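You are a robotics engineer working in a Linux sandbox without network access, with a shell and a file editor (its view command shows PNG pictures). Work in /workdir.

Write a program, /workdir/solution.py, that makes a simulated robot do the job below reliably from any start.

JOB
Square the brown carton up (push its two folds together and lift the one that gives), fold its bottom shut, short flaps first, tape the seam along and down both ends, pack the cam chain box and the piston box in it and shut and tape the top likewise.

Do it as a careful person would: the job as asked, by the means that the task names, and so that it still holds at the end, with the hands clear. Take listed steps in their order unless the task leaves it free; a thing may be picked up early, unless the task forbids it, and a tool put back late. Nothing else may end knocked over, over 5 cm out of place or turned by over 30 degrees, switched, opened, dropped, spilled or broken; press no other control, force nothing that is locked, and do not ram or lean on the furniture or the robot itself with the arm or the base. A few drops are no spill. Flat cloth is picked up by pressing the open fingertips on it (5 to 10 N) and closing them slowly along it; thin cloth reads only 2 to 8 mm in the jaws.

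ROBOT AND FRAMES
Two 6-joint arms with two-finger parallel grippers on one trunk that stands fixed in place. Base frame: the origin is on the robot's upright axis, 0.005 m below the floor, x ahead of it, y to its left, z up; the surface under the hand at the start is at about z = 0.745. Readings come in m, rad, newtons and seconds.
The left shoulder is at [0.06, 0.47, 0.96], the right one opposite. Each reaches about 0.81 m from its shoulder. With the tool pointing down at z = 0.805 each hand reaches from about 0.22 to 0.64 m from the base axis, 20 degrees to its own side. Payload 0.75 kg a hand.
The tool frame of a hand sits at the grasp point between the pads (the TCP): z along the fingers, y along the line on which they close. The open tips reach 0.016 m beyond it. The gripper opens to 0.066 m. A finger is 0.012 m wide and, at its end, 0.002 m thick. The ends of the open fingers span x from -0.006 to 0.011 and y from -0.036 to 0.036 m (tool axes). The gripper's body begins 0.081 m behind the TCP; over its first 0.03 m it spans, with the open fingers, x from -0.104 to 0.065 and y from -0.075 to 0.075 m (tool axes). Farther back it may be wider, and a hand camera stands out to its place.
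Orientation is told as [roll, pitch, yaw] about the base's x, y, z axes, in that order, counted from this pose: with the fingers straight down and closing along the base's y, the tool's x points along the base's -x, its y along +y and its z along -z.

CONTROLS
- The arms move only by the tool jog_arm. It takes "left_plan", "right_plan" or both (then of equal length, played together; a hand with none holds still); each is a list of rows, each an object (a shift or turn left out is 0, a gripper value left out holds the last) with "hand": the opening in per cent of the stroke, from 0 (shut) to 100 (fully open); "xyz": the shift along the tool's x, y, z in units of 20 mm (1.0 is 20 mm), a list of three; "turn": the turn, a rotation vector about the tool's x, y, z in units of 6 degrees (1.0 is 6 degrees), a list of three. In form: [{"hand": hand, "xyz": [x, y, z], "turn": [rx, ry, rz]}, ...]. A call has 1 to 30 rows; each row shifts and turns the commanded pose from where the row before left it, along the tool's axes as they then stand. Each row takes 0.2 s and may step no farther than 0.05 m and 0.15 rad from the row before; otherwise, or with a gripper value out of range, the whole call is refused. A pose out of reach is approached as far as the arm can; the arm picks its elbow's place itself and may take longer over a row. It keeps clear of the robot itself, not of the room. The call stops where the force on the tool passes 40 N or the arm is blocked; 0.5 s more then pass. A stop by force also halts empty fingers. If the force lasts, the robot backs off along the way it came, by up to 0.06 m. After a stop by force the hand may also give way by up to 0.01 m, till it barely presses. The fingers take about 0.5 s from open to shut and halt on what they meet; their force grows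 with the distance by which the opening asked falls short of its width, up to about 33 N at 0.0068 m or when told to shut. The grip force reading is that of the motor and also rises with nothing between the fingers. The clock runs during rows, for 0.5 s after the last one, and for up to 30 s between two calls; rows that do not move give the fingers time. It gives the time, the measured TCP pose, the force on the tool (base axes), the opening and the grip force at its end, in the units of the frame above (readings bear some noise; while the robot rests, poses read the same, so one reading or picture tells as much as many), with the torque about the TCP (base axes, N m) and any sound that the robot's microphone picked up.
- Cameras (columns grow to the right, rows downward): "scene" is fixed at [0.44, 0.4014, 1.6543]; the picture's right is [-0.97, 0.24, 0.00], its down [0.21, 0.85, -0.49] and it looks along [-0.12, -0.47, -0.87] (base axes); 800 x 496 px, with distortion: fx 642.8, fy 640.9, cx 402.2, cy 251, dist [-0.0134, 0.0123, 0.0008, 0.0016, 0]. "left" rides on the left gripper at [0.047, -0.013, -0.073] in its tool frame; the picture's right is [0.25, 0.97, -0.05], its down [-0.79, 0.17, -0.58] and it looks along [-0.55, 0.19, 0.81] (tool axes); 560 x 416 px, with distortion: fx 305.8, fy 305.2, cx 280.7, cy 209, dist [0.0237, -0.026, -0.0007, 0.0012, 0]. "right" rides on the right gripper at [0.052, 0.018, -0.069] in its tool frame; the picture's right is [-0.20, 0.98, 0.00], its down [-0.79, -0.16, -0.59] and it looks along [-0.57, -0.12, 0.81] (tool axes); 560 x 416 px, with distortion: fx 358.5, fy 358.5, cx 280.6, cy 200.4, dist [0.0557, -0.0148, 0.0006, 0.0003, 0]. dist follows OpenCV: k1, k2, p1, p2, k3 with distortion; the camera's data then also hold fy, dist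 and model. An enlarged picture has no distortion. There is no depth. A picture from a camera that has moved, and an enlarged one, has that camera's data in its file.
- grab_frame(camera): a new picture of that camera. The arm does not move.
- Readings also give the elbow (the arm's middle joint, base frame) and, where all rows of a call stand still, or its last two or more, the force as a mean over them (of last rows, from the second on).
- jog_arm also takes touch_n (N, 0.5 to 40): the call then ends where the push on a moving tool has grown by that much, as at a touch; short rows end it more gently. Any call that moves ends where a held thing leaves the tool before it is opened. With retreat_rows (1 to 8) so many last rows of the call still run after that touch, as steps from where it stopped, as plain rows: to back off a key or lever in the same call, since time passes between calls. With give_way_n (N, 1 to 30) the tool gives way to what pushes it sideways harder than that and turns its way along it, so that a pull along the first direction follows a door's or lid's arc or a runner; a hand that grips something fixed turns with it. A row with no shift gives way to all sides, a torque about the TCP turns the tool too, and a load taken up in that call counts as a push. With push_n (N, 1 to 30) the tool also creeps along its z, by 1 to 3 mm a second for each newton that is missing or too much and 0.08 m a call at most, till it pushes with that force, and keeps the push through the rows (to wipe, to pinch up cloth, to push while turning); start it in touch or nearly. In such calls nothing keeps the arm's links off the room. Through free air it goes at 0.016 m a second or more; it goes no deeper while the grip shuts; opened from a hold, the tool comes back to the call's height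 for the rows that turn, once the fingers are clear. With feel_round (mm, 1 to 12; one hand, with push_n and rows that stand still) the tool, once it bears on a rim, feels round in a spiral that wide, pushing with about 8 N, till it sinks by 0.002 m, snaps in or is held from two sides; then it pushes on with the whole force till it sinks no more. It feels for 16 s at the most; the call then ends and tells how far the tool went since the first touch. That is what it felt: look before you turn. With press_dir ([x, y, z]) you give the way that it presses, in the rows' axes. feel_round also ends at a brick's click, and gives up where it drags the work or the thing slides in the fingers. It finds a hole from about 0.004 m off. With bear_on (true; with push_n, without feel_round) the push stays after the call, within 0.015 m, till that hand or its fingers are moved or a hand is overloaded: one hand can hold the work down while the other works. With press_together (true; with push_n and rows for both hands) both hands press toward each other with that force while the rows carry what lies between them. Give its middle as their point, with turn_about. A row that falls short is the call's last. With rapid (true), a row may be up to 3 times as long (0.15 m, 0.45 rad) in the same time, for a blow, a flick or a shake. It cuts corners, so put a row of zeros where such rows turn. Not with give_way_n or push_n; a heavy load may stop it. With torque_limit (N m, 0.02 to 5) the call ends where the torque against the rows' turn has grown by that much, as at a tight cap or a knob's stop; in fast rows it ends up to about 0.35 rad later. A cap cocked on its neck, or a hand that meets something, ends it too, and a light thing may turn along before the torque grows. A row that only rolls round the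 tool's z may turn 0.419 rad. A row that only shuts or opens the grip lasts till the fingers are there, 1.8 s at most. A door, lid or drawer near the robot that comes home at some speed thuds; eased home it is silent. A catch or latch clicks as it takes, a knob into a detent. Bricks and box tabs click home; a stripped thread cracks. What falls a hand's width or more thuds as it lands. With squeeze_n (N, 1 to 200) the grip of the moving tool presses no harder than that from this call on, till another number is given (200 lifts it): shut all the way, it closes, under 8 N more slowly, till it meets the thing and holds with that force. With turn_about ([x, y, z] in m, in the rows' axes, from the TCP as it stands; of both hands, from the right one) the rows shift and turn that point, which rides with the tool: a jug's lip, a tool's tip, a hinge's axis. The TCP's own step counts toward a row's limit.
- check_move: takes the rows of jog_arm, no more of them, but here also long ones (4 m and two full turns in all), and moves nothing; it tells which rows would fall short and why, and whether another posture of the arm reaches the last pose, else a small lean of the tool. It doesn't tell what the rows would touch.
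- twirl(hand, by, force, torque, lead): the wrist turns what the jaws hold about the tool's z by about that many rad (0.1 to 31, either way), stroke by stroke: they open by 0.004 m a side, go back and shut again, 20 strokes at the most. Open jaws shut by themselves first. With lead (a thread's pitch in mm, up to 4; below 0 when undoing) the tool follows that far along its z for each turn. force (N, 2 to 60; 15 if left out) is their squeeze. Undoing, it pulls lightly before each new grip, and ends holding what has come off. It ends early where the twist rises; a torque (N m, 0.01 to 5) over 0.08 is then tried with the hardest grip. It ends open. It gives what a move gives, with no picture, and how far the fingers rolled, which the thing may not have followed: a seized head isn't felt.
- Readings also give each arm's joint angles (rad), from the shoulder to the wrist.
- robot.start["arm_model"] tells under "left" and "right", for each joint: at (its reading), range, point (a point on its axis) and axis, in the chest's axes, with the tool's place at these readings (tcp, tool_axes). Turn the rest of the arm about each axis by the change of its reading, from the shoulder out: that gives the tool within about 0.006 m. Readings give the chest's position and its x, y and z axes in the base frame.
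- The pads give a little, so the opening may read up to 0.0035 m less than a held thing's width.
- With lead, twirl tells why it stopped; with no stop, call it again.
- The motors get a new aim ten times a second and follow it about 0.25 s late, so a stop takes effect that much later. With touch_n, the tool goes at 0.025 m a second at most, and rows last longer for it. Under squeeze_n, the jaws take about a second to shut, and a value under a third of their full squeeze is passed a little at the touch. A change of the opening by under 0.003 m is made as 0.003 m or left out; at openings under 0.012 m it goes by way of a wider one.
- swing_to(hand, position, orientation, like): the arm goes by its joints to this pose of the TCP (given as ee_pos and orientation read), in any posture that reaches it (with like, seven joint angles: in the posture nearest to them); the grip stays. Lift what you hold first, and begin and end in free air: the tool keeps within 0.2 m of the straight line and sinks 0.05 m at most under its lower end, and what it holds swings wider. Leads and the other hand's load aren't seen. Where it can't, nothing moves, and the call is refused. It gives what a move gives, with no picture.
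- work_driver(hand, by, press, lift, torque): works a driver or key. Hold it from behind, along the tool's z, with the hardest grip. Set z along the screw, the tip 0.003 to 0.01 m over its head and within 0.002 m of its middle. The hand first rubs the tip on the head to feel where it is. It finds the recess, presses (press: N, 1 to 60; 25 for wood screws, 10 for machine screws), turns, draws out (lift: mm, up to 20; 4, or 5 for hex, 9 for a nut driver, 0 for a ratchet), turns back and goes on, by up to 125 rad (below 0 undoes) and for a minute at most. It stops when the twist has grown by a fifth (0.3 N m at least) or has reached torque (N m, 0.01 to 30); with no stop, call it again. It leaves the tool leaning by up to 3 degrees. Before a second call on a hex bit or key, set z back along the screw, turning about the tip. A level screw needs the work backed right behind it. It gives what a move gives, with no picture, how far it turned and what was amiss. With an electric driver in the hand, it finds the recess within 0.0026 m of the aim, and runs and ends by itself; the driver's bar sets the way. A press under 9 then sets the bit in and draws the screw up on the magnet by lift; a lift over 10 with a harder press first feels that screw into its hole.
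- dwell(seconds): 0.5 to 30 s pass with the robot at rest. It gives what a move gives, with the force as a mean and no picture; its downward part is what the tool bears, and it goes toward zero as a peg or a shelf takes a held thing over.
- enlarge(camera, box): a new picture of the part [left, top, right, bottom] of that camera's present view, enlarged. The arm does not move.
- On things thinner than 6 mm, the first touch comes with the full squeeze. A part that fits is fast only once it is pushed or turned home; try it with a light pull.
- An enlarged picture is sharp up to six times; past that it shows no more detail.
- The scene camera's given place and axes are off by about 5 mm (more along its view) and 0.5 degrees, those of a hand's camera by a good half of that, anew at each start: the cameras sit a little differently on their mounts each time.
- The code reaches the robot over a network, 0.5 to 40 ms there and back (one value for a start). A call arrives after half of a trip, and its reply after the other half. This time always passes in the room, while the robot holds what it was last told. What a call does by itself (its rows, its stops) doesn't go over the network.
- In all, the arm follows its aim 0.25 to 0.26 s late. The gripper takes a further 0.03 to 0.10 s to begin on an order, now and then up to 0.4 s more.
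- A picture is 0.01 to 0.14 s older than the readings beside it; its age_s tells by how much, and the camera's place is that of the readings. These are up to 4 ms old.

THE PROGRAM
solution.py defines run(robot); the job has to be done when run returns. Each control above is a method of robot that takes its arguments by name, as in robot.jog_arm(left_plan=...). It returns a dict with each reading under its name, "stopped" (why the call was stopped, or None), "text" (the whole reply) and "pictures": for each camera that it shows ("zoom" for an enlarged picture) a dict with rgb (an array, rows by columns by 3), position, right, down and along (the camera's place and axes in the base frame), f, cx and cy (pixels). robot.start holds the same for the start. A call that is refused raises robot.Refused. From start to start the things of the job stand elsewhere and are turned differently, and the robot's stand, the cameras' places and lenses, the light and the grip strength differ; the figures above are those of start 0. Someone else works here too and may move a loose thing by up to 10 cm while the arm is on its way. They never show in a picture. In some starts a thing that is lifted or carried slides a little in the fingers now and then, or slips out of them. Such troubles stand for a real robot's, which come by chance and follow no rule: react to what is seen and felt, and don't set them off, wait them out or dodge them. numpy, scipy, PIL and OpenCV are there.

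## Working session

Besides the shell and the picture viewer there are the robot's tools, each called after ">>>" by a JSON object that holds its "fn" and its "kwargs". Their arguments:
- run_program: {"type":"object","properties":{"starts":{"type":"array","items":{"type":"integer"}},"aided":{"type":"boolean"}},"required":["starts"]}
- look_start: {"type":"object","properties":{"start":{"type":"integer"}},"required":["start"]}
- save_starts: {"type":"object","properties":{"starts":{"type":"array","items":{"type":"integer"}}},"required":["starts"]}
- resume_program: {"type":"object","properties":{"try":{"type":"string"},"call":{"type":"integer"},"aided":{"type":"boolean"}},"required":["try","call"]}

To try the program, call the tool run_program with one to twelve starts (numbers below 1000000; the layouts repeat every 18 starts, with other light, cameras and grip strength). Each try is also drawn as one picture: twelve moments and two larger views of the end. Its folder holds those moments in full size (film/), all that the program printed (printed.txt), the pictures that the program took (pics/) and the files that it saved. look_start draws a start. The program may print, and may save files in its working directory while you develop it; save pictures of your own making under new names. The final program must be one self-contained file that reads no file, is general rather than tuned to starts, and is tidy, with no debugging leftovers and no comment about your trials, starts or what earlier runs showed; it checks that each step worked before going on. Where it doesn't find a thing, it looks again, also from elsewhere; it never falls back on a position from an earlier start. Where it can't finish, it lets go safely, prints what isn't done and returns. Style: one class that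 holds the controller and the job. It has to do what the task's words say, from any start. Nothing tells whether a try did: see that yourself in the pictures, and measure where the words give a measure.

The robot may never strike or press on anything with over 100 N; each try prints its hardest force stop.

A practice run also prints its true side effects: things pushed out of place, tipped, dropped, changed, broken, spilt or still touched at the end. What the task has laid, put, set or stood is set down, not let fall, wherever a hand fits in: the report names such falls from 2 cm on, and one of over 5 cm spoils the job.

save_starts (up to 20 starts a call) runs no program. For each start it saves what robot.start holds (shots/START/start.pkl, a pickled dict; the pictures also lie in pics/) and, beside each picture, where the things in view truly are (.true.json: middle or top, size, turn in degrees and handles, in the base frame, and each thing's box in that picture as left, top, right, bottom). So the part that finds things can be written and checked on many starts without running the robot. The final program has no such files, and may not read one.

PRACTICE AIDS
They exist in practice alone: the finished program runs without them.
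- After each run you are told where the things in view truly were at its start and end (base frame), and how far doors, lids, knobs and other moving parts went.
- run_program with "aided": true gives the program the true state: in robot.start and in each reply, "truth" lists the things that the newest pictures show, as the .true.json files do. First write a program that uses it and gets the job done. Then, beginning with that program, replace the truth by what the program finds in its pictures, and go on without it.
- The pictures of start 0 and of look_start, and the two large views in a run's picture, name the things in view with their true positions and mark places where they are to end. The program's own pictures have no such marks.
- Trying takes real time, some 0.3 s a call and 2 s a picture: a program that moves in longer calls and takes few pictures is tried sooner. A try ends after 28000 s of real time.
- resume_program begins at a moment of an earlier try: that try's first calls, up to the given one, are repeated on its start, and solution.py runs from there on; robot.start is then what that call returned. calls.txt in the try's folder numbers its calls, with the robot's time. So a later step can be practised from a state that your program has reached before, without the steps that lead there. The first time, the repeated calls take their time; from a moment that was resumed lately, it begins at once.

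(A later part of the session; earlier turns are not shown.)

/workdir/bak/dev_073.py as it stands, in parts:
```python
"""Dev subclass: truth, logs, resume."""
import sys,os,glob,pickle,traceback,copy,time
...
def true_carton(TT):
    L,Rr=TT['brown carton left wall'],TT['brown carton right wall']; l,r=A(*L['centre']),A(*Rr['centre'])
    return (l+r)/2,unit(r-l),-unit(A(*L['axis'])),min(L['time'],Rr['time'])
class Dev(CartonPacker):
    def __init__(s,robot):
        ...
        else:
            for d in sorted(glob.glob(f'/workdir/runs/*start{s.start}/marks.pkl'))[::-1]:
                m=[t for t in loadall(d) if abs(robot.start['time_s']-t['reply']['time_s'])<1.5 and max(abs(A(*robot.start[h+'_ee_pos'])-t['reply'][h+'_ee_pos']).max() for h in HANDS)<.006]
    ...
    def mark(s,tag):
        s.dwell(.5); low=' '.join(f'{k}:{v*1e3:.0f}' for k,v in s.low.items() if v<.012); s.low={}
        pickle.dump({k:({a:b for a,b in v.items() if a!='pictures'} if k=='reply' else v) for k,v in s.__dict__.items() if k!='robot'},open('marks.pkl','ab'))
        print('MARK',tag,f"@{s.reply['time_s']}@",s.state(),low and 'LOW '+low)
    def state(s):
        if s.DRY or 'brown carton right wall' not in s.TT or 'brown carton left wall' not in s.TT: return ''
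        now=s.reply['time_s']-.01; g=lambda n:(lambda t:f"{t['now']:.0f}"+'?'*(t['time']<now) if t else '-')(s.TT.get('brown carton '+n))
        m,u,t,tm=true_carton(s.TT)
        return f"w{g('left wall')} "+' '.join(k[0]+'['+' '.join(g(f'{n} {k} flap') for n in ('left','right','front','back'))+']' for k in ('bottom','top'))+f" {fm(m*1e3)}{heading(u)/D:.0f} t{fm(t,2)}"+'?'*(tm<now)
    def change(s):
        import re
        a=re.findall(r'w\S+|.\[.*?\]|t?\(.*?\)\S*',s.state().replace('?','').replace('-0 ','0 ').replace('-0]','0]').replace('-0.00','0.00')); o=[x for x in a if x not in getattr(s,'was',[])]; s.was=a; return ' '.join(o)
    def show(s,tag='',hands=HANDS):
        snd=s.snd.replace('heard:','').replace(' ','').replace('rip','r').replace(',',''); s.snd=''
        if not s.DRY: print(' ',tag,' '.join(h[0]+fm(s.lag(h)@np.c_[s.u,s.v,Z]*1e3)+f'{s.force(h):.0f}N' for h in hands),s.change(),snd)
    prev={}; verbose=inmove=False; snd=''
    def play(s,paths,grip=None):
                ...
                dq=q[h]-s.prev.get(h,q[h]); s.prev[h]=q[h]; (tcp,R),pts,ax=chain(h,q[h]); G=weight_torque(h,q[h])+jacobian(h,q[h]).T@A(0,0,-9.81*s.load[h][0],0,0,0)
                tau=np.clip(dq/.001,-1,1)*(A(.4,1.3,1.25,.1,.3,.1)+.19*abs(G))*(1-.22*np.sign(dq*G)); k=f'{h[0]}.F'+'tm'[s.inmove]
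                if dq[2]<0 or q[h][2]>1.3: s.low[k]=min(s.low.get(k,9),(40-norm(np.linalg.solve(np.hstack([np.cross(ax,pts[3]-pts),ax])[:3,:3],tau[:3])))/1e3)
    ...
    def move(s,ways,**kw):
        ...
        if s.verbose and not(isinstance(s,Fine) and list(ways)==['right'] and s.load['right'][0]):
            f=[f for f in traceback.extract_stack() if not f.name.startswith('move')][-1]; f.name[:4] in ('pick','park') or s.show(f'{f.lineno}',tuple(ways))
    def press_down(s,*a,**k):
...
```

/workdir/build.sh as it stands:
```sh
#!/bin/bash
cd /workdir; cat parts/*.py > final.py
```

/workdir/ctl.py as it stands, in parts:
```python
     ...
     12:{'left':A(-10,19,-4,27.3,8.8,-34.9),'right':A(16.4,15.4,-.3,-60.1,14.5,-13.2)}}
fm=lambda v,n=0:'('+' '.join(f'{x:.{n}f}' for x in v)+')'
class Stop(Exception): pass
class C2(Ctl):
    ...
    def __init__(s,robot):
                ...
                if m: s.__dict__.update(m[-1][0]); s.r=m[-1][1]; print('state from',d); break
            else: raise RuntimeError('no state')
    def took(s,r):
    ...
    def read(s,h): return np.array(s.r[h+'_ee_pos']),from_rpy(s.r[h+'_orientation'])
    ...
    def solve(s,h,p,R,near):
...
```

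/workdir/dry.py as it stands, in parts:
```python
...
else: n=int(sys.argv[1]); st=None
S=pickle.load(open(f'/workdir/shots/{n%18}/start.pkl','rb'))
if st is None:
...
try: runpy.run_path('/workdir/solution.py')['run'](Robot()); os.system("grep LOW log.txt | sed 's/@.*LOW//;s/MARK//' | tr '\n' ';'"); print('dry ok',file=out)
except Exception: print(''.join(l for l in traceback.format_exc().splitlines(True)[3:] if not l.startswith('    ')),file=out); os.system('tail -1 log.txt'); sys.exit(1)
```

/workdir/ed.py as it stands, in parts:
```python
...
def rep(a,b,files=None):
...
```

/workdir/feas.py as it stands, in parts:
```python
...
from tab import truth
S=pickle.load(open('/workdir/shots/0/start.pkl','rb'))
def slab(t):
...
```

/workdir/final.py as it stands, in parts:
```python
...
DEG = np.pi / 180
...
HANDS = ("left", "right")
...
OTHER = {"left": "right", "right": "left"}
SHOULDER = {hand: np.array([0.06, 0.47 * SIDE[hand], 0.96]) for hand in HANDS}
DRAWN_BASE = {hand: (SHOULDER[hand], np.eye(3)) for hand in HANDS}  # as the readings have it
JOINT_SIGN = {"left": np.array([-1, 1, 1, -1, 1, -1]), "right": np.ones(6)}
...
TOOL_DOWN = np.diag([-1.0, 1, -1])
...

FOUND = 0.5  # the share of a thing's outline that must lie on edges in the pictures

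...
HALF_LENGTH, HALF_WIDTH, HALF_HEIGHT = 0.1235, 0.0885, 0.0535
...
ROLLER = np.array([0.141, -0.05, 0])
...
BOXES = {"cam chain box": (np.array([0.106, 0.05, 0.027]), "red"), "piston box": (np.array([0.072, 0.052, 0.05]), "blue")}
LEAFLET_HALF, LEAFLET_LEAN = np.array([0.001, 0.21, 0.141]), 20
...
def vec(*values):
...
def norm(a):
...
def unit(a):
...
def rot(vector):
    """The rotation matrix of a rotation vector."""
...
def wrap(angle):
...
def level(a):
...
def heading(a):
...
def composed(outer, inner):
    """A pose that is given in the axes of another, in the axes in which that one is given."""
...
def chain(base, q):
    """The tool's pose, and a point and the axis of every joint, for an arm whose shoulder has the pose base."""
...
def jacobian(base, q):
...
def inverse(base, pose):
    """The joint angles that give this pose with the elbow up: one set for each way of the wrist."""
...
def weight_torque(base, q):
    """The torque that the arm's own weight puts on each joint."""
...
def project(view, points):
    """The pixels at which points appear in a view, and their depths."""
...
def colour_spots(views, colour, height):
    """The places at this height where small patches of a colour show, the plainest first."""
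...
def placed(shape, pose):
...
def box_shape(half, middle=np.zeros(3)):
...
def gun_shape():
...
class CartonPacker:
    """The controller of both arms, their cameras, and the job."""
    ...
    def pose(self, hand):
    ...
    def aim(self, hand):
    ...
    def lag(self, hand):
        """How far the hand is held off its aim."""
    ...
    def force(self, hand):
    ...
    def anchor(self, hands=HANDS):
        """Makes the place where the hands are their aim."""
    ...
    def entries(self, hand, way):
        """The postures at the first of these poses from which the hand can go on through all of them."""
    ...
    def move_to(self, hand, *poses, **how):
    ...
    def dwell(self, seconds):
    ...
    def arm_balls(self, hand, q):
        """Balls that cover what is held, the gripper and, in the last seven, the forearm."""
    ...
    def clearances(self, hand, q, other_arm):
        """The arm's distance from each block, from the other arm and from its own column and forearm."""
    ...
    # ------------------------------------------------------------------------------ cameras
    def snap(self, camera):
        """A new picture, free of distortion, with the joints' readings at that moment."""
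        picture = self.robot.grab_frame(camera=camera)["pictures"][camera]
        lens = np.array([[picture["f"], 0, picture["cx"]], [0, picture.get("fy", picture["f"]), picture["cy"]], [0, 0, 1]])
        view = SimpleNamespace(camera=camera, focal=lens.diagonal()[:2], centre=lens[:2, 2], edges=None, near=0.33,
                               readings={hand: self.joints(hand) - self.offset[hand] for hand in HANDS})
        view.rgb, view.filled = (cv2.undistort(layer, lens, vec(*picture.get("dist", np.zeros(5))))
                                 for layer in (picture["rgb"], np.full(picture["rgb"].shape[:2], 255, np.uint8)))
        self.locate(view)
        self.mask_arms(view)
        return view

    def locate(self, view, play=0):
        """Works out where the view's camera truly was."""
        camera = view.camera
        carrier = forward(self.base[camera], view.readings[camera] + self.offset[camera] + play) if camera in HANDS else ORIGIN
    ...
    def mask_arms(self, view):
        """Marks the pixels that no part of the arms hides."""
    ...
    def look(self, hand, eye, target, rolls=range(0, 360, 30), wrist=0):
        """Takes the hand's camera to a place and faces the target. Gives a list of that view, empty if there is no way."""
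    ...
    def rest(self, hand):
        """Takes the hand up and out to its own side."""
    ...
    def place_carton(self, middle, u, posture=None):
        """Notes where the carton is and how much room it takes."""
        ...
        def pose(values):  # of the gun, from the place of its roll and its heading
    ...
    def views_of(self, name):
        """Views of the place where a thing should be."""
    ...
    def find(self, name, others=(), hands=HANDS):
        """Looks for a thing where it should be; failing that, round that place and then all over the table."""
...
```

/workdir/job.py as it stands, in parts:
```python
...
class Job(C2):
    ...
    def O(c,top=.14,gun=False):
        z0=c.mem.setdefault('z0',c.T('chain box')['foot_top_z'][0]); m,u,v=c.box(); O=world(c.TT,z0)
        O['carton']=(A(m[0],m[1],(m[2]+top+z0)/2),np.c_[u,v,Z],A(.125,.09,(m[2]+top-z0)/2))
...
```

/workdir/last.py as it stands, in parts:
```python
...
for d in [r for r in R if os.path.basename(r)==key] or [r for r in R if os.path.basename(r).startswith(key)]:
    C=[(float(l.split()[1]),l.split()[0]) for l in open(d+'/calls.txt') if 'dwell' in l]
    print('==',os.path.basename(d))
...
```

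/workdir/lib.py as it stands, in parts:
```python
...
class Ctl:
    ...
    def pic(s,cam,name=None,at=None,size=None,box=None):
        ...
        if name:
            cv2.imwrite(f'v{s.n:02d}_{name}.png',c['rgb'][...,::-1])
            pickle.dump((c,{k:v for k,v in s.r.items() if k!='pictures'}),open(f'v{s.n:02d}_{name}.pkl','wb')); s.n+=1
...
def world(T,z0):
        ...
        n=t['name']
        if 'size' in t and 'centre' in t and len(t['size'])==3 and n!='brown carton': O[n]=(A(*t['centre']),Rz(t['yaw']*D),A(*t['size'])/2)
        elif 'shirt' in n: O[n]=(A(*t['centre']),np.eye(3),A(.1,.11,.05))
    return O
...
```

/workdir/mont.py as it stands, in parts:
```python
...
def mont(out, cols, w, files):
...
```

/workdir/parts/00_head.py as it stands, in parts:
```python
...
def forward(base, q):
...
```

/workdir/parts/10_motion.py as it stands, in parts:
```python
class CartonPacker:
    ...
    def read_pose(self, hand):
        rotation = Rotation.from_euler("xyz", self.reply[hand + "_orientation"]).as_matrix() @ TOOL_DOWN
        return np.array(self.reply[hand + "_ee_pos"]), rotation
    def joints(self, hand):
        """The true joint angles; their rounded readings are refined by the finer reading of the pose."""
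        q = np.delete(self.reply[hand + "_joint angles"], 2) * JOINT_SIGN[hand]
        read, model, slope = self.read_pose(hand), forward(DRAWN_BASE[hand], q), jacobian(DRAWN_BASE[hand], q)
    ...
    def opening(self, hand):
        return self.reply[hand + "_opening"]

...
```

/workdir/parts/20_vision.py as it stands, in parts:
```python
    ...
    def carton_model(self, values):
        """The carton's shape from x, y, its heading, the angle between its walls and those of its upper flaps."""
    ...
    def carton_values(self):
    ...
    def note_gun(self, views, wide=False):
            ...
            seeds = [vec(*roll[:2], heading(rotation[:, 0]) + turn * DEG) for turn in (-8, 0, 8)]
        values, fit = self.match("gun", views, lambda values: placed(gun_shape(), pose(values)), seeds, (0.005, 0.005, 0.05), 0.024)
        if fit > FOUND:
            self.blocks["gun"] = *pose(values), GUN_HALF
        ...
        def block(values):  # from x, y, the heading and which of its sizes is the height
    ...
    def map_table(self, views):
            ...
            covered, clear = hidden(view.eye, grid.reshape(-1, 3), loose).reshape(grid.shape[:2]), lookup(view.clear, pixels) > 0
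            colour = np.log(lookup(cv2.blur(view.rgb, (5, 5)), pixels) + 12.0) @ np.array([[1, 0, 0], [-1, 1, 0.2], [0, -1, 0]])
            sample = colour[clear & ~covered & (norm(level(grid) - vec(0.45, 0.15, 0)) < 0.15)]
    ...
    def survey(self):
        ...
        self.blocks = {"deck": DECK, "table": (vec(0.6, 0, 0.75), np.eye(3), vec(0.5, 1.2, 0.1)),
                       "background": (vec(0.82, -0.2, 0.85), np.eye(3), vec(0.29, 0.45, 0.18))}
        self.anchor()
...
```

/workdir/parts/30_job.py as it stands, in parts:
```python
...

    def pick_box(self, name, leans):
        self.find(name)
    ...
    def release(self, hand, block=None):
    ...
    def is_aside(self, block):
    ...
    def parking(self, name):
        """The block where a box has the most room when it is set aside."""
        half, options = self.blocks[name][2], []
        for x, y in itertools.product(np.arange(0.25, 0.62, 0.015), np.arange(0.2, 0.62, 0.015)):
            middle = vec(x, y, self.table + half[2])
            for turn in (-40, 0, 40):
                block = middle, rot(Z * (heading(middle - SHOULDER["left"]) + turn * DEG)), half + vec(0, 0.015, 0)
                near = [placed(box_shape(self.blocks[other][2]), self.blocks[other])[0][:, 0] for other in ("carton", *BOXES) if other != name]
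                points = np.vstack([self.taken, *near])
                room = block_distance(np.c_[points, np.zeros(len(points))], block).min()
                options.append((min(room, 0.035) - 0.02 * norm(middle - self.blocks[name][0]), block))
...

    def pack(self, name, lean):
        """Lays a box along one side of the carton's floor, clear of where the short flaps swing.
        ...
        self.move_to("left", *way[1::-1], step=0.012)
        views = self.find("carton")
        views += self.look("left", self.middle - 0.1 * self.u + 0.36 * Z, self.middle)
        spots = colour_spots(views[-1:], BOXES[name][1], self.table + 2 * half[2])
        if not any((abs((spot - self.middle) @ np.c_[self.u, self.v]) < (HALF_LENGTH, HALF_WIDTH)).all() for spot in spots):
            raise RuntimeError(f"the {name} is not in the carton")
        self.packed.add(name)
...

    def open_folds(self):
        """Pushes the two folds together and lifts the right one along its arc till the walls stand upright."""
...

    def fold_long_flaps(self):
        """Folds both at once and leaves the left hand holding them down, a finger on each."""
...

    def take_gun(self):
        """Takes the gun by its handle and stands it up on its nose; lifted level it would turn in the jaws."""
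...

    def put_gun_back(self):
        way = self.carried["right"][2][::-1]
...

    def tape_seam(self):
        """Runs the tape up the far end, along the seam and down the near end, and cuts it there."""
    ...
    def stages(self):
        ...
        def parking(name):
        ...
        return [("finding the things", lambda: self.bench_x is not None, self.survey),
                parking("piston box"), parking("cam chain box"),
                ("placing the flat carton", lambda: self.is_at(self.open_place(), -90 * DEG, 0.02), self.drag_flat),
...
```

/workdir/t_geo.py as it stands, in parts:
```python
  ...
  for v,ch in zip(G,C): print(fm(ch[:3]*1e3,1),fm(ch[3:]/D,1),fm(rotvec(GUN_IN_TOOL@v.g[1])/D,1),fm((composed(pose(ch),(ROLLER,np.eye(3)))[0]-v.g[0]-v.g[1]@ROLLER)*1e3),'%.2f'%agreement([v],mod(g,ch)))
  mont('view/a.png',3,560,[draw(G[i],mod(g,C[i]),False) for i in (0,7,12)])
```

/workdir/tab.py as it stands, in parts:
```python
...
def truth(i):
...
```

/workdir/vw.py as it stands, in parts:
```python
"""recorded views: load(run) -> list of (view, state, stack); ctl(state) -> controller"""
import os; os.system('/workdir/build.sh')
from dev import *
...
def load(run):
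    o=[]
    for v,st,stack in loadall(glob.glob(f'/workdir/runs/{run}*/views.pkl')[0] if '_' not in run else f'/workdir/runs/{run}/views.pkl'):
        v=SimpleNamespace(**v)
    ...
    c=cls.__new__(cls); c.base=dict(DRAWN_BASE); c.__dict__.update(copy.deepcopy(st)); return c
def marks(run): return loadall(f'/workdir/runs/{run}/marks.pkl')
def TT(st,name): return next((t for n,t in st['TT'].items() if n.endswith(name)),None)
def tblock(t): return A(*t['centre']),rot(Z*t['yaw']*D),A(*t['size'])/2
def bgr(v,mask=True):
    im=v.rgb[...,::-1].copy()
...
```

```bash
cd /workdir && python3 - <<'E'
from ed import *
rep('''    def snap(self, camera):
        """A new picture, free of distortion, with the joints' readings at that moment."""
        picture = self.robot.grab_frame(camera=camera)["pictures"][camera]
        lens =''','''    def snap(self, camera):
        return self.view_from(camera, self.robot.grab_frame(camera=camera)["pictures"][camera])

    def close_up(self, point, radius):
        """The scene camera's enlarged view of what lies within this radius of a point."""
        whole = self.view_from("scene", self.robot.start["pictures"]["scene"])
        pixel, depth = project(whole, point)
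        size = vec(*whole.clear.shape[::-1])
        half = np.minimum(radius * whole.focal / depth, size / 2)
        box = np.clip(pixel, half, size - half) + np.outer((-1, 1), half)
        return self.view_from("scene", self.robot.enlarge(camera="scene", box=box.astype(int).ravel().tolist())["pictures"]["zoom"])

    def view_from(self, camera, picture):
        """The picture freed of distortion, with the joints' readings at this moment."""
        lens =''')
s=open('parts/30_job.py').read()
s+='''
    def withdraw(self, hand):
        """Backs the hand off the carton or whatever else it touches, as far as it can."""
        position, rotation = self.aim(hand)
        if self.middle is None or position[2] > self.table + 0.32:
            return
        inside = self.posture != "lying" and (abs((position - self.middle) @ np.c_[self.u, self.v]) < (HALF_LENGTH, HALF_WIDTH)).all()
        back = 0 * Z if inside else 0.02 * unit(level(position - self.middle)) if hand in self.carried else -0.035 * rotation[:, 2]
        for shift in (back, *[0.04 * Z] * (5 if inside and hand == "left" else 3)):
            self.attempt(self.move_by, hand, shift)

    def set_down(self, hand):
        """Puts what the hand holds back where it was taken."""
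        name, _, way = self.carried[hand]
        if self.opening(hand) < 0.01:
            self.release(hand)
        elif name == "gun":
            self.put_gun_back()
        else:
            self.travel(hand, way)
            self.move_to(hand, way[1], step=0.012)
            self.release(hand)
            self.move_to(hand, way[0])

    def clear_hands(self):
        """Leaves the hands empty and out of the way."""
        self.anchor()
        for hand in ("right", "left"):
            self.withdraw(hand)
        for hand in ("left", "right") * 2:
            if hand not in self.carried or self.attempt(self.set_down, hand):
                self.attempt(self.rest, hand)

    def attempt(self, action, *arguments):
        """Runs an action and tells whether it went through."""
        try:
            action(*arguments)
        except (RuntimeError, self.robot.Refused) as trouble:
            print(f"Trouble: {trouble}.")
            return False
        return True

    def run(self):
        stages = self.stages()
        while stages:
            _, done, action = stages[0]
            for _ in range(TRIES):
                if not done() and not self.attempt(action):
                    self.clear_hands()
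                    if self.bench_x is not None:
                        self.attempt(self.find, "carton")
            if not done():
                break
            del stages[0]
        self.clear_hands()
        print("Not done: " + "; ".join(what for what, _, _ in stages) + "." if stages else "The carton is packed and taped.")


def run(robot):
    CartonPacker(robot).run()
'''
open('parts/30_job.py','w').write(s)
rep("FOUND = 0.5","TRIES = 4  # of each stage of the job\nFOUND = 0.5")
E
cp dev.py bak/dev_074.py
cat > dev.py <<'E'
"""Dev subclass: truth, logs, resume."""
import sys,os,glob,pickle,traceback,copy,time,re
from final import *
import final
np.set_printoptions(precision=4,suppress=True,linewidth=200)
A=vec; D=DEG
fm=lambda v,n=0:'('+' '.join(f'{x:.{n}f}' for x in v).replace('-0 ','0 ')+')'
def loadall(f):
    f=open(f,'rb'); o=[]
    while True:
        try: o.append(pickle.load(f))
        except EOFError: return o
def true_carton(TT):
    L,Rr=TT['brown carton left wall'],TT['brown carton right wall']; l,r=A(*L['centre']),A(*Rr['centre'])
    return (l+r)/2,unit(r-l),-unit(A(*L['axis'])),min(L['time'],Rr['time'])
def tblock(t): return A(*t['centre']),rot(Z*t['yaw']*D),A(*t['size'])/2
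def stack(): return [f.name for f in traceback.extract_stack()]
LOCAL=('robot','reply','DRY','n','stop','verbose','giveup','fails','skip')
class Spy:
    def __init__(s,robot,c): s._r,s._c=robot,c; s.start,s.Refused=robot.start,robot.Refused
    def __getattr__(s,n):
        def f(**k): r=getattr(s._r,n)(**k); s._c.jot(r); return r
        return f
class Stop(Exception): pass
class Dev(CartonPacker):
    stage=0; sub=(); skip=(); gauge=np.zeros(3); prev={}; inmove=False; snd=''; verbose=(); stop=None; giveup=3; fails=0; line=''
    def __init__(s,robot,**opt):
        sys.stdout=open('log.txt','w',buffering=1); s.DRY='dry' in os.getcwd(); s.start=int(os.getcwd().split('start')[-1]); s.TT={}; s.n=0; s.low={}
        if s.DRY: robot.c=s
        if robot.start['time_s']==0: s.pics0=robot.start['pictures']; super().__init__(Spy(robot,s)); s.jot(robot.start)
        else:
            for d in sorted(glob.glob(f'/workdir/runs/*start{s.start}/marks.pkl'))[::-1]:
                m=[t for t in loadall(d) if abs(robot.start['time_s']-t['reply']['time_s'])<3 and max(abs(A(*robot.start[h+'_ee_pos'])-t['reply'][h+'_ee_pos']).max() for h in HANDS)<.006]
                if m: break
            else: raise KeyError('no state')
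            sp=Spy(robot,s); sp.start=dict(robot.start,pictures=pickle.load(open(d.replace('marks','start'),'rb'))); super().__init__(sp); s.__dict__.update(m[-1]); s.skip=s.sub; print('from',d.split('/')[-2])
        s.__dict__.pop('pics0',0); pickle.dump(s.robot.start['pictures'],open('start.pkl','wb')); s.__dict__.update(opt)
    def jot(s,r):
        for t in r.get('truth',[]): s.TT[t['name']]=dict(t,time=r.get('time_s',s.reply['time_s']))
    def take_reply(s,r):
        super().take_reply(r); s.snd+=''.join(l for l in r['text'].splitlines() if 'heard' in l)
        if s.DRY: s.sounds+='rip snap'
    def T(s,name): return next((t for n,t in s.TT.items() if n.endswith(name)),None)
    def dump(s): return dict({k:copy.deepcopy(v) for k,v in s.__dict__.items() if k not in LOCAL},reply={a:b for a,b in s.reply.items() if a not in('pictures','truth')})
    def heard(s): o=s.snd.replace('heard:','').replace(' ','').replace('rip','r').replace(',',''); s.snd=''; return o
    def mark(s,tag):
        s.dwell(.5); low=' '.join(f'{k}:{v*1e3:.0f}' for k,v in s.low.items() if v<.006); s.low={}
        pickle.dump(s.dump(),open('marks.pkl','ab'))
        print('MARK',tag,f"@{s.reply['time_s']}@",s.change(),s.line,s.heard(),low and 'LOW '+low); s.line=''
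        if tag==s.stop: raise Stop
    def state(s):
        if s.DRY or 'brown carton right wall' not in s.TT or 'brown carton left wall' not in s.TT: return ''
        g=lambda n:(lambda t:f"{t['now']:.0f}" if t else '-')(s.TT.get('brown carton '+n))
        return f"w{g('left wall')} "+' '.join(k[0]+'['+' '.join(g(f'{n} {k} flap') for n in ('left','right','front','back'))+']' for k in ('bottom','top'))
    def change(s):
        a=re.findall(r'w\S+|.\[.*?\]',s.state().replace('-0 ','0 ').replace('-0]','0]')); o=[x for x in a if x not in getattr(s,'was',[])]; s.was=a; return ' '.join(o)
    def show(s,tag='',hands=HANDS):
        if not s.DRY: print(' ',tag,' '.join(h[0]+fm(s.lag(h)@np.c_[s.u,s.v,Z]*1e3)+f'{s.force(h):.0f}N' for h in hands),s.change(),s.heard())
    def play(s,paths,grip=None):
        for st in zip(*paths.values()) if s.DRY else ():
            q=dict(s.goal,**dict(zip(paths,st)))
            for h in paths:
                dq=q[h]-s.prev.get(h,q[h]); s.prev[h]=q[h]; (tcp,R),pts,ax=chain(s.base[h],q[h]); G=weight_torque(s.base[h],q[h])+jacobian(s.base[h],q[h]).T@A(0,0,-9.81*s.load[h][0],0,0,0)
                tau=np.clip(dq/.001,-1,1)*(A(.4,1.3,1.25,.1,.3,.1)+.19*abs(G))*(1-.22*np.sign(dq*G)); k=f'{h[0]}.F'+'tm'[s.inmove]
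                if dq[2]<0 or q[h][2]>1.3: s.low[k]=min(s.low.get(k,9),(40-norm(np.linalg.solve(np.hstack([np.cross(ax,pts[3]-pts),ax])[:3,:3],tau[:3])))/1e3)
                for k,g in zip([*s.blocks,'arm','fore','column'],s.clearances(h,q[h],s.arm_balls(OTHER[h],q[OTHER[h]]))):
                    if k not in ('carton','table'): k=h[0]+'.'+k.split()[0]; s.low[k]=min(s.low.get(k,9),g)
        super().play(paths,grip)
    def move(s,ways,**kw):
        s.inmove=True
        try: super().move(ways,**kw)
        finally: s.inmove=False
        if set(s.verbose)&set(stack()):
            f=[f for f in traceback.extract_stack() if not f.name.startswith('move')][-1]; s.show(f'{f.lineno}'+(s.gun_state() if s.load['right'][0] and not s.DRY else ''),tuple(ways))
    def travel(s,h,way,**kw):
        if s.DRY and not s.entries(h,way):
            for p in way[::1+len(way)//8]: sys.stderr.write(f"{fm(p[0]*1e3)} {norm(p[0]-.2*p[1][:,2]-SHOULDER[h]):.3f} {' '.join(fm(q[3:]/D) for q in inverse(s.base[h],p))}\n")
        super().travel(h,way,**kw)
    def pic(s,v,name):
        if not s.DRY: cv2.imwrite(f'v{s.n:02d}_{name}.png',v.rgb[...,::-1]); s.n+=1
    def view_from(s,cam,picture):
        v=super().view_from(cam,picture)
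        if not s.DRY and picture is not s.robot.start['pictures']['scene']:
            pickle.dump((dict(vars(v),**{k:cv2.imencode('.png',getattr(v,k),(16,1))[1] for k in ('rgb','filled','clear')}),s.dump(),stack()[-12:]),open('views.pkl','ab'))
        return v
    def true_pose(s,name):
        if name!='carton': t=s.T(name); return t and (A(*t['centre']),t['yaw']*D)
        if 'brown carton right wall' in s.TT and 'brown carton left wall' in s.TT: m,u,_,_=true_carton(s.TT); return m,heading(u)
    def err(s,name):
        t=s.true_pose(name); m,a=(s.middle,heading(s.u)) if name=='carton' else (s.blocks[name][0],heading(s.blocks[name][1][:,0]))
        return fm([*(m-t[0]-s.gauge)*1e3,wrap(2*(a-t[1]))/2/D]) if t else ''
    def match(s,name,*a,**k):
        r=super().match(name,*a,**k); s.line+=f' {name[:3]}{r[1]*100:.0f}'; return r
    def note(s,name,*a,**k):
        ok=super().note(name,*a,**k)
        if ok: s.line+=s.err(name)+(fm([s.corner,*s.folds[0]]) if name=='carton' and s.corner>5 else '')
        return ok
    def take_stock(s,*a):
        t=time.process_time(); super().take_stock(*a); s.line+=f' x{s.bench_x*1e3:.0f} z{s.table*1e3:.0f} {time.process_time()-t:.0f}s'
        if s.true_pose('carton'): s.gauge=s.middle-s.true_pose('carton')[0]
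    def attempt(s,action,*a):
        def f():
            try: action(*a)
            except (RuntimeError,s.robot.Refused) as e:
                if s.DRY: raise Exception(e) from e
                print('FAIL',[f'{f.name}:{f.lineno}' for f in traceback.extract_tb(e.__traceback__) if 'final' in f.filename and f.name[:4] not in('move','<lam')],s.line,end=' '); s.line=''; s.middle is None or s.show(); s.fails+=1
                s.pic(s.snap('scene'),'fail')
                if s.fails>=s.giveup: print(e); s.pic(s.snap('left'),'l'); s.pic(s.snap('right'),'r'); raise Stop
                raise
        return super().attempt(f)
    def stages(s):
        def wrapped(i,action):
            def f(): s.stage=i; s.sub=s.skip; action(); s.sub=s.skip=(); s.mark(NAMES[i])
            return f
        return [(w,d,wrapped(i,a)) for i,(w,d,a) in enumerate(super().stages())][s.stage:]
    def run(s):
        try: super().run(); s.mark('end')
        except Stop: pass
    def true_grasp(s):
        G=s.T('gun'); p,R=s.pose('right'); g=(A(*G['centre'])+s.gauge-p)@R; d=(A(*G['centre'])-G['handles'][0])@R; z=unit(np.cross(d,-Y)); x=rot(z*-np.arctan2(.0175,.094))@unit(d)
        return g,np.column_stack([x,np.cross(z,x),z])
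    def gun_state(s):
        G=s.T('gun')
        if not G: return ''
        p,R=s.pose('right'); c,Rg=composed((p,R),s.true_grasp()); m,u,t,_=true_carton(s.TT); u=unit(level(u)); r=c+Rg@ROLLER-m-s.gauge; dd=(A(*G['centre'])-G['handles'][0])@R
        return f"{fm(A(r@u,r@np.cross(Z,u),r[2]-HALF_HEIGHT)*1e3)}d{np.arctan2(-dd[1],np.hypot(dd[0],dd[2]))/D-10.5:.0f}s{np.arctan2(dd[2],dd[0])/D:.0f}"
NAMES='survey parkP parkC drag square up1 short1 place1 tape1 place2 side up2 place3 packC packP short2 place4 tape2'.split()
def substep(n):
    def f(s,*a):
        if n in s.skip: s.skip=tuple(x for x in s.skip if x!=n); return
        getattr(CartonPacker,n)(s,*a)
        if 'clear_hands' not in stack(): s.sub+=(n,); s.mark(n)
    setattr(Dev,n,f)
for n in ('open_folds','fold_long_flaps','take_gun','tape_seam','put_gun_back'): substep(n)
class Dry(Dev):
    """kinematics only"""
    def press_down(s,*a,**k): pass
    def find_grip(s): pass
    def confirm(s,*a): pass
    def note(s,*a,**k): return True
    def is_packed(s,*a): return True
    def view_from(s,*a): return None
    def close_up(s,*a): return None
    def opening(s,h): return {'pick_box':.051,'take_gun':.022}.get(sys._getframe(1).f_code.co_name) or (h in s.carried and (.022 if h=='right' else .051)) or super().opening(h)
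    def calibrate(s,V): s.line+=f' views{len(V)}'
    def spot_carton(s,*a,**k):
        t=s.T('brown carton') or dict(centre=(.42,-.15,0),yaw=-90); a=t['yaw']*D; a+=np.pi*(np.sin(a)>0); return A(*(A(*t['centre'])+.085*rot(Z*a)@X)[:2],a),1
    def level_table(s,V):
        s.table=(s.T('piston box') or s.T('gun'))['foot_top_z'][0]; s.place_carton(s.middle,s.u)
        for n in (*BOXES,'gun','leaflet'): s.blocks[n]=tblock(s.T(n))
    def note_leaflet(s,*a):
        m,R,h=s.blocks['leaflet']; R=R if h[1]>h[0] else R@rot(Z*90*D); R=R if R[0,0]>0 else R@rot(Z*np.pi)
        s.blocks['leaflet']=m,R@rot(Y*20*D),LEAFLET_HALF+.019*X; return 1
    def map_table(s,V): s.taken=np.array([A(x,y,s.table) for x in np.arange(.15,.75,.01) for y in np.arange(0,.75,.01) if x<.27 or y>.55])
class Aided(Dev):
    def find_grip(s):
        p,R=s.pose('right'); [s.snap(h) for h in HANDS]; s.close_up(p+R@A(.07,0,0),.2); s.gun_in_hand=s.true_grasp(); s.line+=' '+s.gun_state()+s.heard()
def start(robot,cls=Dev,**opt): return (Dry if 'dry' in os.getcwd() else cls)(robot,**opt)
E
python3 - <<'E'
from ed import *
rep('''        views = self.find("carton")
        views += self.look("left", self.middle - 0.1 * self.u + 0.36 * Z, self.middle)
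        spots = colour_spots(views[-1:], BOXES[name][1], self.table + 2 * half[2])
        if not any((abs((spot - self.middle) @ np.c_[self.u, self.v]) < (HALF_LENGTH, HALF_WIDTH)).all() for spot in spots):
            raise''','''        self.find("carton")
        if not self.is_packed(name):
            raise''')
rep('''    def pack(self, name, lean):''','''    def is_over_carton(self, point):
        return (abs((point - self.middle) @ np.c_[self.u, self.v]) < (HALF_LENGTH, HALF_WIDTH)).all()

    def is_packed(self, name):
        views = self.look("left", self.middle - 0.1 * self.u + 0.36 * Z, self.middle) or self.views_of("carton")
        return any(map(self.is_over_carton, colour_spots(views, BOXES[name][1], self.table + 2 * self.blocks[name][2][2])))

    def pack(self, name, lean):''')
rep('''self.posture != "lying" and (abs((position - self.middle) @ np.c_[self.u, self.v]) < (HALF_LENGTH, HALF_WIDTH)).all()''','''self.posture != "lying" and self.is_over_carton(position)''')
rep("def tblock(t): return A(*t['centre']),rot(Z*t['yaw']*D),A(*t['size'])/2\n","",['vw.py'])
rep("""if not l.startswith('    '))""","""if not l.startswith('    ') and 'dev.py' not in l and l.strip())[-900:]""",['dry.py'])
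E
cat > solution.py <<'E'
import sys; sys.path.insert(0,'/workdir')
from dev import *
class C(Aided):
    def survey(s):
        super().survey(); m,R,_=s.blocks['gun']
        for e,t in (((0,0,.25),(0,0,0)),((-.05,-.13,.15),(-.03,0,0)),((-.05,.13,.15),(-.03,0,0)),((.1,-.13,.15),(.07,0,0)),((.1,.1,.15),(.07,0,0)),((-.17,0,.15),(0,0,0)),((.22,-.03,.15),(.08,0,0))):
            try: s.look('right',m+R@e,m+R@t)
            except RuntimeError: pass
        s.rest('right')
def run(robot): start(robot,C).run()
E
time python3 dry.py 14; cat /tmp/dry_start14/log.txt | head -3
```

```text
  File "/workdir/solution.py", line 10, in run
  File "/workdir/final.py", line 1526, in run
  File "/workdir/final.py", line 1515, in attempt
  File "/workdir/final.py", line 992, in survey
  File "/workdir/final.py", line 1001, in take_stock
TypeError: 'NoneType' object is not subscriptable

real	0m1.614s
user	0m1.513s
sys	0m0.119s
```

```bash
cd /workdir && ls shots | tr '\n' ' '; python3 - <<'E'
from tab import truth
import os
for l in range(18):
    T={}
    for i in sorted(map(int,os.listdir('shots')))[::-1]:
        if i%18==l: T.update(truth(i))
    miss=[n for n in ('brown carton','gun','leaflet','piston box','chain box') if not any(k.endswith(n) for k in T)]
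    t=[t for k,t in T.items() if k.endswith('leaflet')]
    print(l,miss,t and (t[0]['centre'],t[0]['yaw'],t[0]['size']))
print(list(T))
E
```

```text
0 1 10 1000 11 12 13 14 15 16 17 18 19 2 20 21 23 25 3 36 37 4 43 5 6 7 8 9 0 [] ([0.67, -0.22, 0.878], -119.0, [0.42, 0.193, 0.265])
1 ['gun', 'leaflet'] []
2 [] ([0.682, -0.118, 0.873], -84.0, [0.42, 0.193, 0.265])
3 ['leaflet'] []
4 ['gun', 'leaflet'] []
5 [] ([0.784, -0.103, 0.873], -95.0, [0.42, 0.193, 0.265])
6 ['gun', 'leaflet'] []
7 [] ([0.714, -0.404, 0.877], -118.0, [0.42, 0.193, 0.265])
8 ['gun', 'leaflet'] []
9 ['gun', 'leaflet'] []
10 [] ([0.66, -0.109, 0.869], -98.0, [0.42, 0.193, 0.265])
11 ['gun', 'leaflet'] []
12 [] ([0.777, -0.001, 0.878], -102.0, [0.42, 0.193, 0.265])
13 ['gun', 'leaflet'] []
14 ['leaflet'] []
15 ['gun', 'leaflet'] []
16 ['leaflet'] []
17 ['leaflet'] []
['brown carton', 'cam chain box', 'brown carton inside', 'piston box', 'brown carton back wall', 'brown carton back bottom flap', 'brown carton back top flap', 'brown carton front bottom flap', 'brown carton left wall', 'brown carton left bottom flap', 'brown carton front top flap', 'brown carton left top flap', 'red tape gun']
```

```bash
cd /workdir && cat > t_survey.py <<'E'
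"""t_survey.py RUN_startN.. : take_stock offline; saves the state for dry.py (/tmp/st_N.pkl) and draws the table map"""
from vw import *
ims=[]
for run in sys.argv[1:]:
    V=[v for v in load(run) if 'survey' in v.stack]; V=V[:[v.camera for v in V].index('scene')+1]; st=V[-1].st; c=ctl(st,Dev); c.DRY=False; c.line=''
    for k,x in dict(corner=2,folds=np.zeros((2,4)),carried={},packed=set(),taped=set(),posture=None).items(): setattr(c,k,x)
    c.blocks={"deck": DECK, "table": (vec(0.6, 0, 0.75), np.eye(3), vec(0.5, 1.2, 0.1)),"background": (vec(0.82, -0.2, 0.85), np.eye(3), vec(0.29, 0.45, 0.18))}
    for v in V: c.mask_arms(v)
    top=[v for v in V if v.axes[2,2]<-.85 or v.camera=='scene']
    try: c.take_stock(top,[v for v in V if not any(v is t for t in top)])
    except RuntimeError as e: print(run,e,c.line); continue
    t=time.time(); P={n:c.parking(n) for n in BOXES if not c.is_aside(c.blocks[n])}
    print(run,c.line,fm(c.gauge*1e3),{n[0]:fm(b[0]*1e3) for n,b in P.items()},f'{time.time()-t:.0f}s')
    c.goal={h:c.joints(h) for h in HANDS}; c.stage=1; c.line=''; pickle.dump(c.dump(),open(f'/tmp/st_{c.start}.pkl','wb'))
    for v in top[:2]:
        S=[placed(gun_shape() if n=='gun' else box_shape(b[2]),b) for n,b in [*c.blocks.items(),*P.items()] if n in('gun','leaflet',*BOXES)]+[c.carton_model(c.carton_values())]
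        im=draw(v,(np.vstack([s[0] for s in S]),sum((s[1] for s in S),[])),False); dots(im,v,c.taken,(255,0,255)); ims.append(im)
mont('view/a.png',4 if len(ims)>6 else 3,480,ims)
E
python3 t_survey.py 074_start14 074_start5 074_start12
```

```text
074_start14  car68 car88(2 -1 0 0) gun73(4 -10 1 16) cam82(2 0 0 0) pis88(3 0 0 -0) lea64 x395 z748 10s (2 -1 0) {'c': '(370 440 761)', 'p': '(505 230 773)'} 3s
074_start5  car94 car94(-1 0 1 0) gun89(0 1 1 1) cam72(0 -2 2 0) pis89(-3 0 3 1) lea57 x395 z741 10s (-1 0 1) {'c': '(250 230 755)', 'p': '(520 200 767)'} 4s
074_start12  car91 car91(-6 0 -5 -0) gun86(-4 0 -5 0) cam89(-5 0 -5 -0) pis87(-6 2 -5 -0) lea55 x395 z740 10s (-6 0 -5) {'c': '(610 290 754)'} 2s
```

View /workdir/view/a.png

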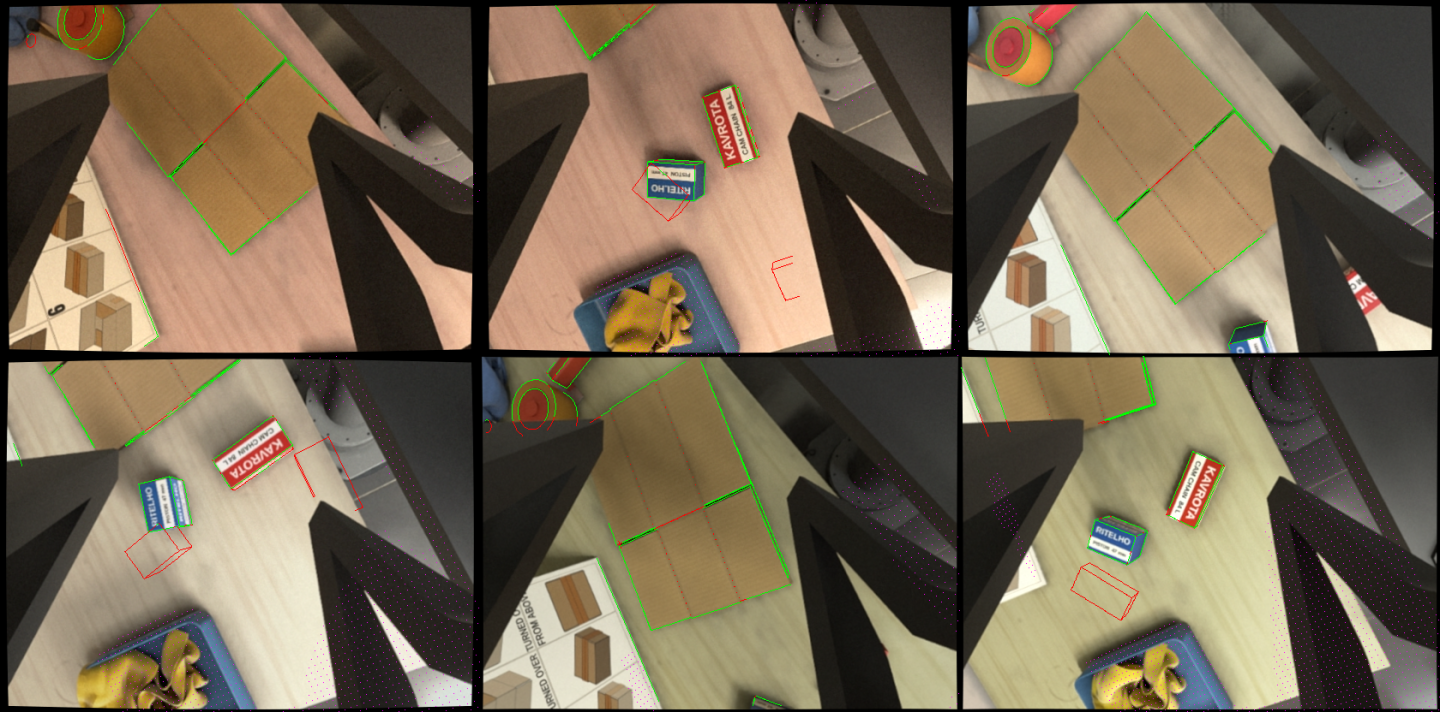

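```bash
cd /workdir && python3 - <<'E'
from ed import *
rep("[[1, 0, 0], [-1, 1, 0.2], [0, -1, 0]]","[[1, 0, 0], [-1, 1, 0.4], [0, -1, 0]]")
rep("np.arange(0.25, 0.62, 0.015), np.arange(0.2, 0.62, 0.015)","np.arange(0.37, 0.63, 0.015), np.arange(0.18, 0.6, 0.015)")
rep('''        values, fit = self.match("gun", views, lambda values: placed(gun_shape(), pose(values)), seeds, (0.005, 0.005, 0.05), 0.024)''',
'''        values, fit = self.match("gun", views, lambda values: placed(gun_shape(), pose(values)), seeds,
                                 (0.005, 0.005, 0.06), 0.024, count=10 if wide else 4)''')
rep('''        half, options = self.blocks[name][2], []
''','''        half, options = self.blocks[name][2], []
        near = [self.blocks[other] for other in ("carton", *BOXES) if other != name]
        points = np.vstack([self.taken, *[placed(box_shape(block[2]), block)[0][:, 0] for block in near]])
''')
rep('''                near = [placed(box_shape(self.blocks[other][2]), self.blocks[other])[0][:, 0] for other in ("carton", *BOXES) if other != name]
                points = np.vstack([self.taken, *near])
''','')
s=open('dev.py').read(); a=s.index("    def calibrate(s,V): s.line"); b=s.index("class Aided")
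s=s[:a]+s[b:]
s=s.replace("""        else:
            for d in sorted""","""        elif s.DRY: super().__init__(robot); s.__dict__.update(robot.state); s.skip=s.sub
        else:
            for d in sorted""")
open('dev.py','w').write(s)
E
cat > dry.py <<'E'
"""python3 dry.py RUN[:CALL] | stN ... : kinematic dry run of solution.py (reach, path and clearance only) from a mark (default: the first)."""
import sys,os,runpy,shutil
sys.path.insert(0,'/workdir'); os.system('/workdir/build.sh')
from dev import *
out=sys.stdout; PICS=pickle.load(open('/workdir/shots/0/start.pkl','rb'))['pictures']
def dry(state,tag):
    st=state['reply']
    class Robot:
        Refused=ZeroDivisionError; start=dict(st,pictures=PICS); t=st['time_s']; op={h:st[h+'_opening'] for h in HANDS}
        def __getattr__(s,name):
            def f(**kw):
                r=dict(st); s.t+=1; r['time_s']=s.t; r['stopped']=None; r['text']=''; c=s.c; r['pictures']=dict(PICS,zoom=None)
                for h in HANDS:
                    q=c.goal[h]-c.offset[h]; p,R=forward(DRAWN_BASE[h],q); r[h+'_ee_pos']=p.tolist(); r[h+'_orientation']=Rotation.from_matrix(R@TOOL_DOWN).as_euler('xyz').tolist()
                    r[h+'_joint angles']=np.insert(q*JOINT_SIGN[h],2,0).tolist()
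                    for row in kw.get(h+'_plan',[]): s.op[h]=row.get('hand',s.op[h]/.00066)*.00066
                    r[h+'_opening']=s.op[h]
                return r
            return f
    Robot.state=state; w=f'/tmp/dry_start{state["start"]}'; shutil.rmtree(w,ignore_errors=True); os.makedirs(w); os.chdir(w)
    try: runpy.run_path('/workdir/solution.py')['run'](Robot()); print(tag,'ok',';'.join(re.sub(r'@.*LOW','',l[5:]).strip() for l in open('log.txt') if 'LOW' in l),file=out)
    except Exception as e:
        e=e.__cause__ or e; print(tag,'FAILED',repr(e),[f'{f.name}:{f.lineno}' for f in traceback.extract_tb(e.__traceback__) if 'dev.py' not in f.filename],file=out)
    out.flush()
for a in sys.argv[1:]:
    if a[:2]=='st': dry(pickle.load(open(f'/tmp/st_{a[2:]}.pkl','rb')),a); continue
    run,_,call=a.partition(':')
    for d in sorted(glob.glob(f'/workdir/runs/{run}'+'*'*('_' not in run))):
        if not os.path.exists(d+'/marks.pkl'): continue
        M=loadall(d+'/marks.pkl')
        if call: t=[float(l.split()[1]) for l in open(d+'/calls.txt') if l.split()[0]==call][0]; M=[x for x in M if abs(x['reply']['time_s']-t)<.06]
        dry(M[0],d.split('/')[-1])
E
python3 t_survey.py 074_start14 074_start5 074_start12; time python3 dry.py st14 st5 st12
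```

```text
074_start14  car68 car88(2 -1 0 0) gun92(2 0 1 0) cam82(2 0 0 0) pis88(3 0 0 -0) lea64 x395 z748 11s (2 -1 0) {'c': '(370 435 761)', 'p': '(505 240 773)'} 1s
074_start5  car94 car94(-1 0 1 0) gun89(0 1 1 1) cam72(0 -2 2 0) pis89(-3 0 3 1) lea57 x395 z741 10s (-1 0 1) {'c': '(580 210 755)', 'p': '(520 210 767)'} 1s
074_start12  car91 car91(-6 0 -5 -0) gun87(-4 0 -5 0) cam89(-5 0 -5 -0) pis87(-6 2 -5 -0) lea55 x395 z740 10s (-6 0 -5) {'c': '(625 270 754)'} 0s
st14 ok parkP  l.piston:4;parkC  l.cam:5 l.left:-71;up1  l.left:-38;fold_long_flaps  l.Ft:3;take_gun  r.gun:-31;tape_seam  l.Fm:6;put_gun_back  r.gun:-25;side  l.left:3;up2  l.left:-4;packC  l.left:-74 l.cam:5 l.Fm:-5;packP  l.piston:4 l.Fm:4;take_gun  r.gun:-31;put_gun_back  r.gun:-25
st5 ok parkP  l.piston:5;parkC  l.Ft:-2 l.cam:5;open_folds  r.gun:-0;up1  l.left:-13;take_gun  r.gun:-31;put_gun_back  r.right:5 r.gun:-24;side  l.left:3;up2  l.left:-4;packC  l.piston:-3 l.cam:5 l.Fm:-4;packP  l.piston:5 l.Fm:5;short2  r.Ft:2;take_gun  r.gun:-31;put_gun_back  r.right:5 r.gun:-24
st12 ok parkC  l.cam:5;open_folds  r.gun:-5;up1  l.left:-35;take_gun  r.gun:-30;tape_seam  l.Fm:5;put_gun_back  r.gun:-25;side  l.left:3;up2  l.left:-4;packC  l.cam:5 l.Fm:-6;packP  l.piston:5 l.Fm:4;short2  r.Ft:4;take_gun  r.gun:-30;put_gun_back  r.gun:-25
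real	0m27.188s
user	0m27.124s
sys	0m0.068s
```

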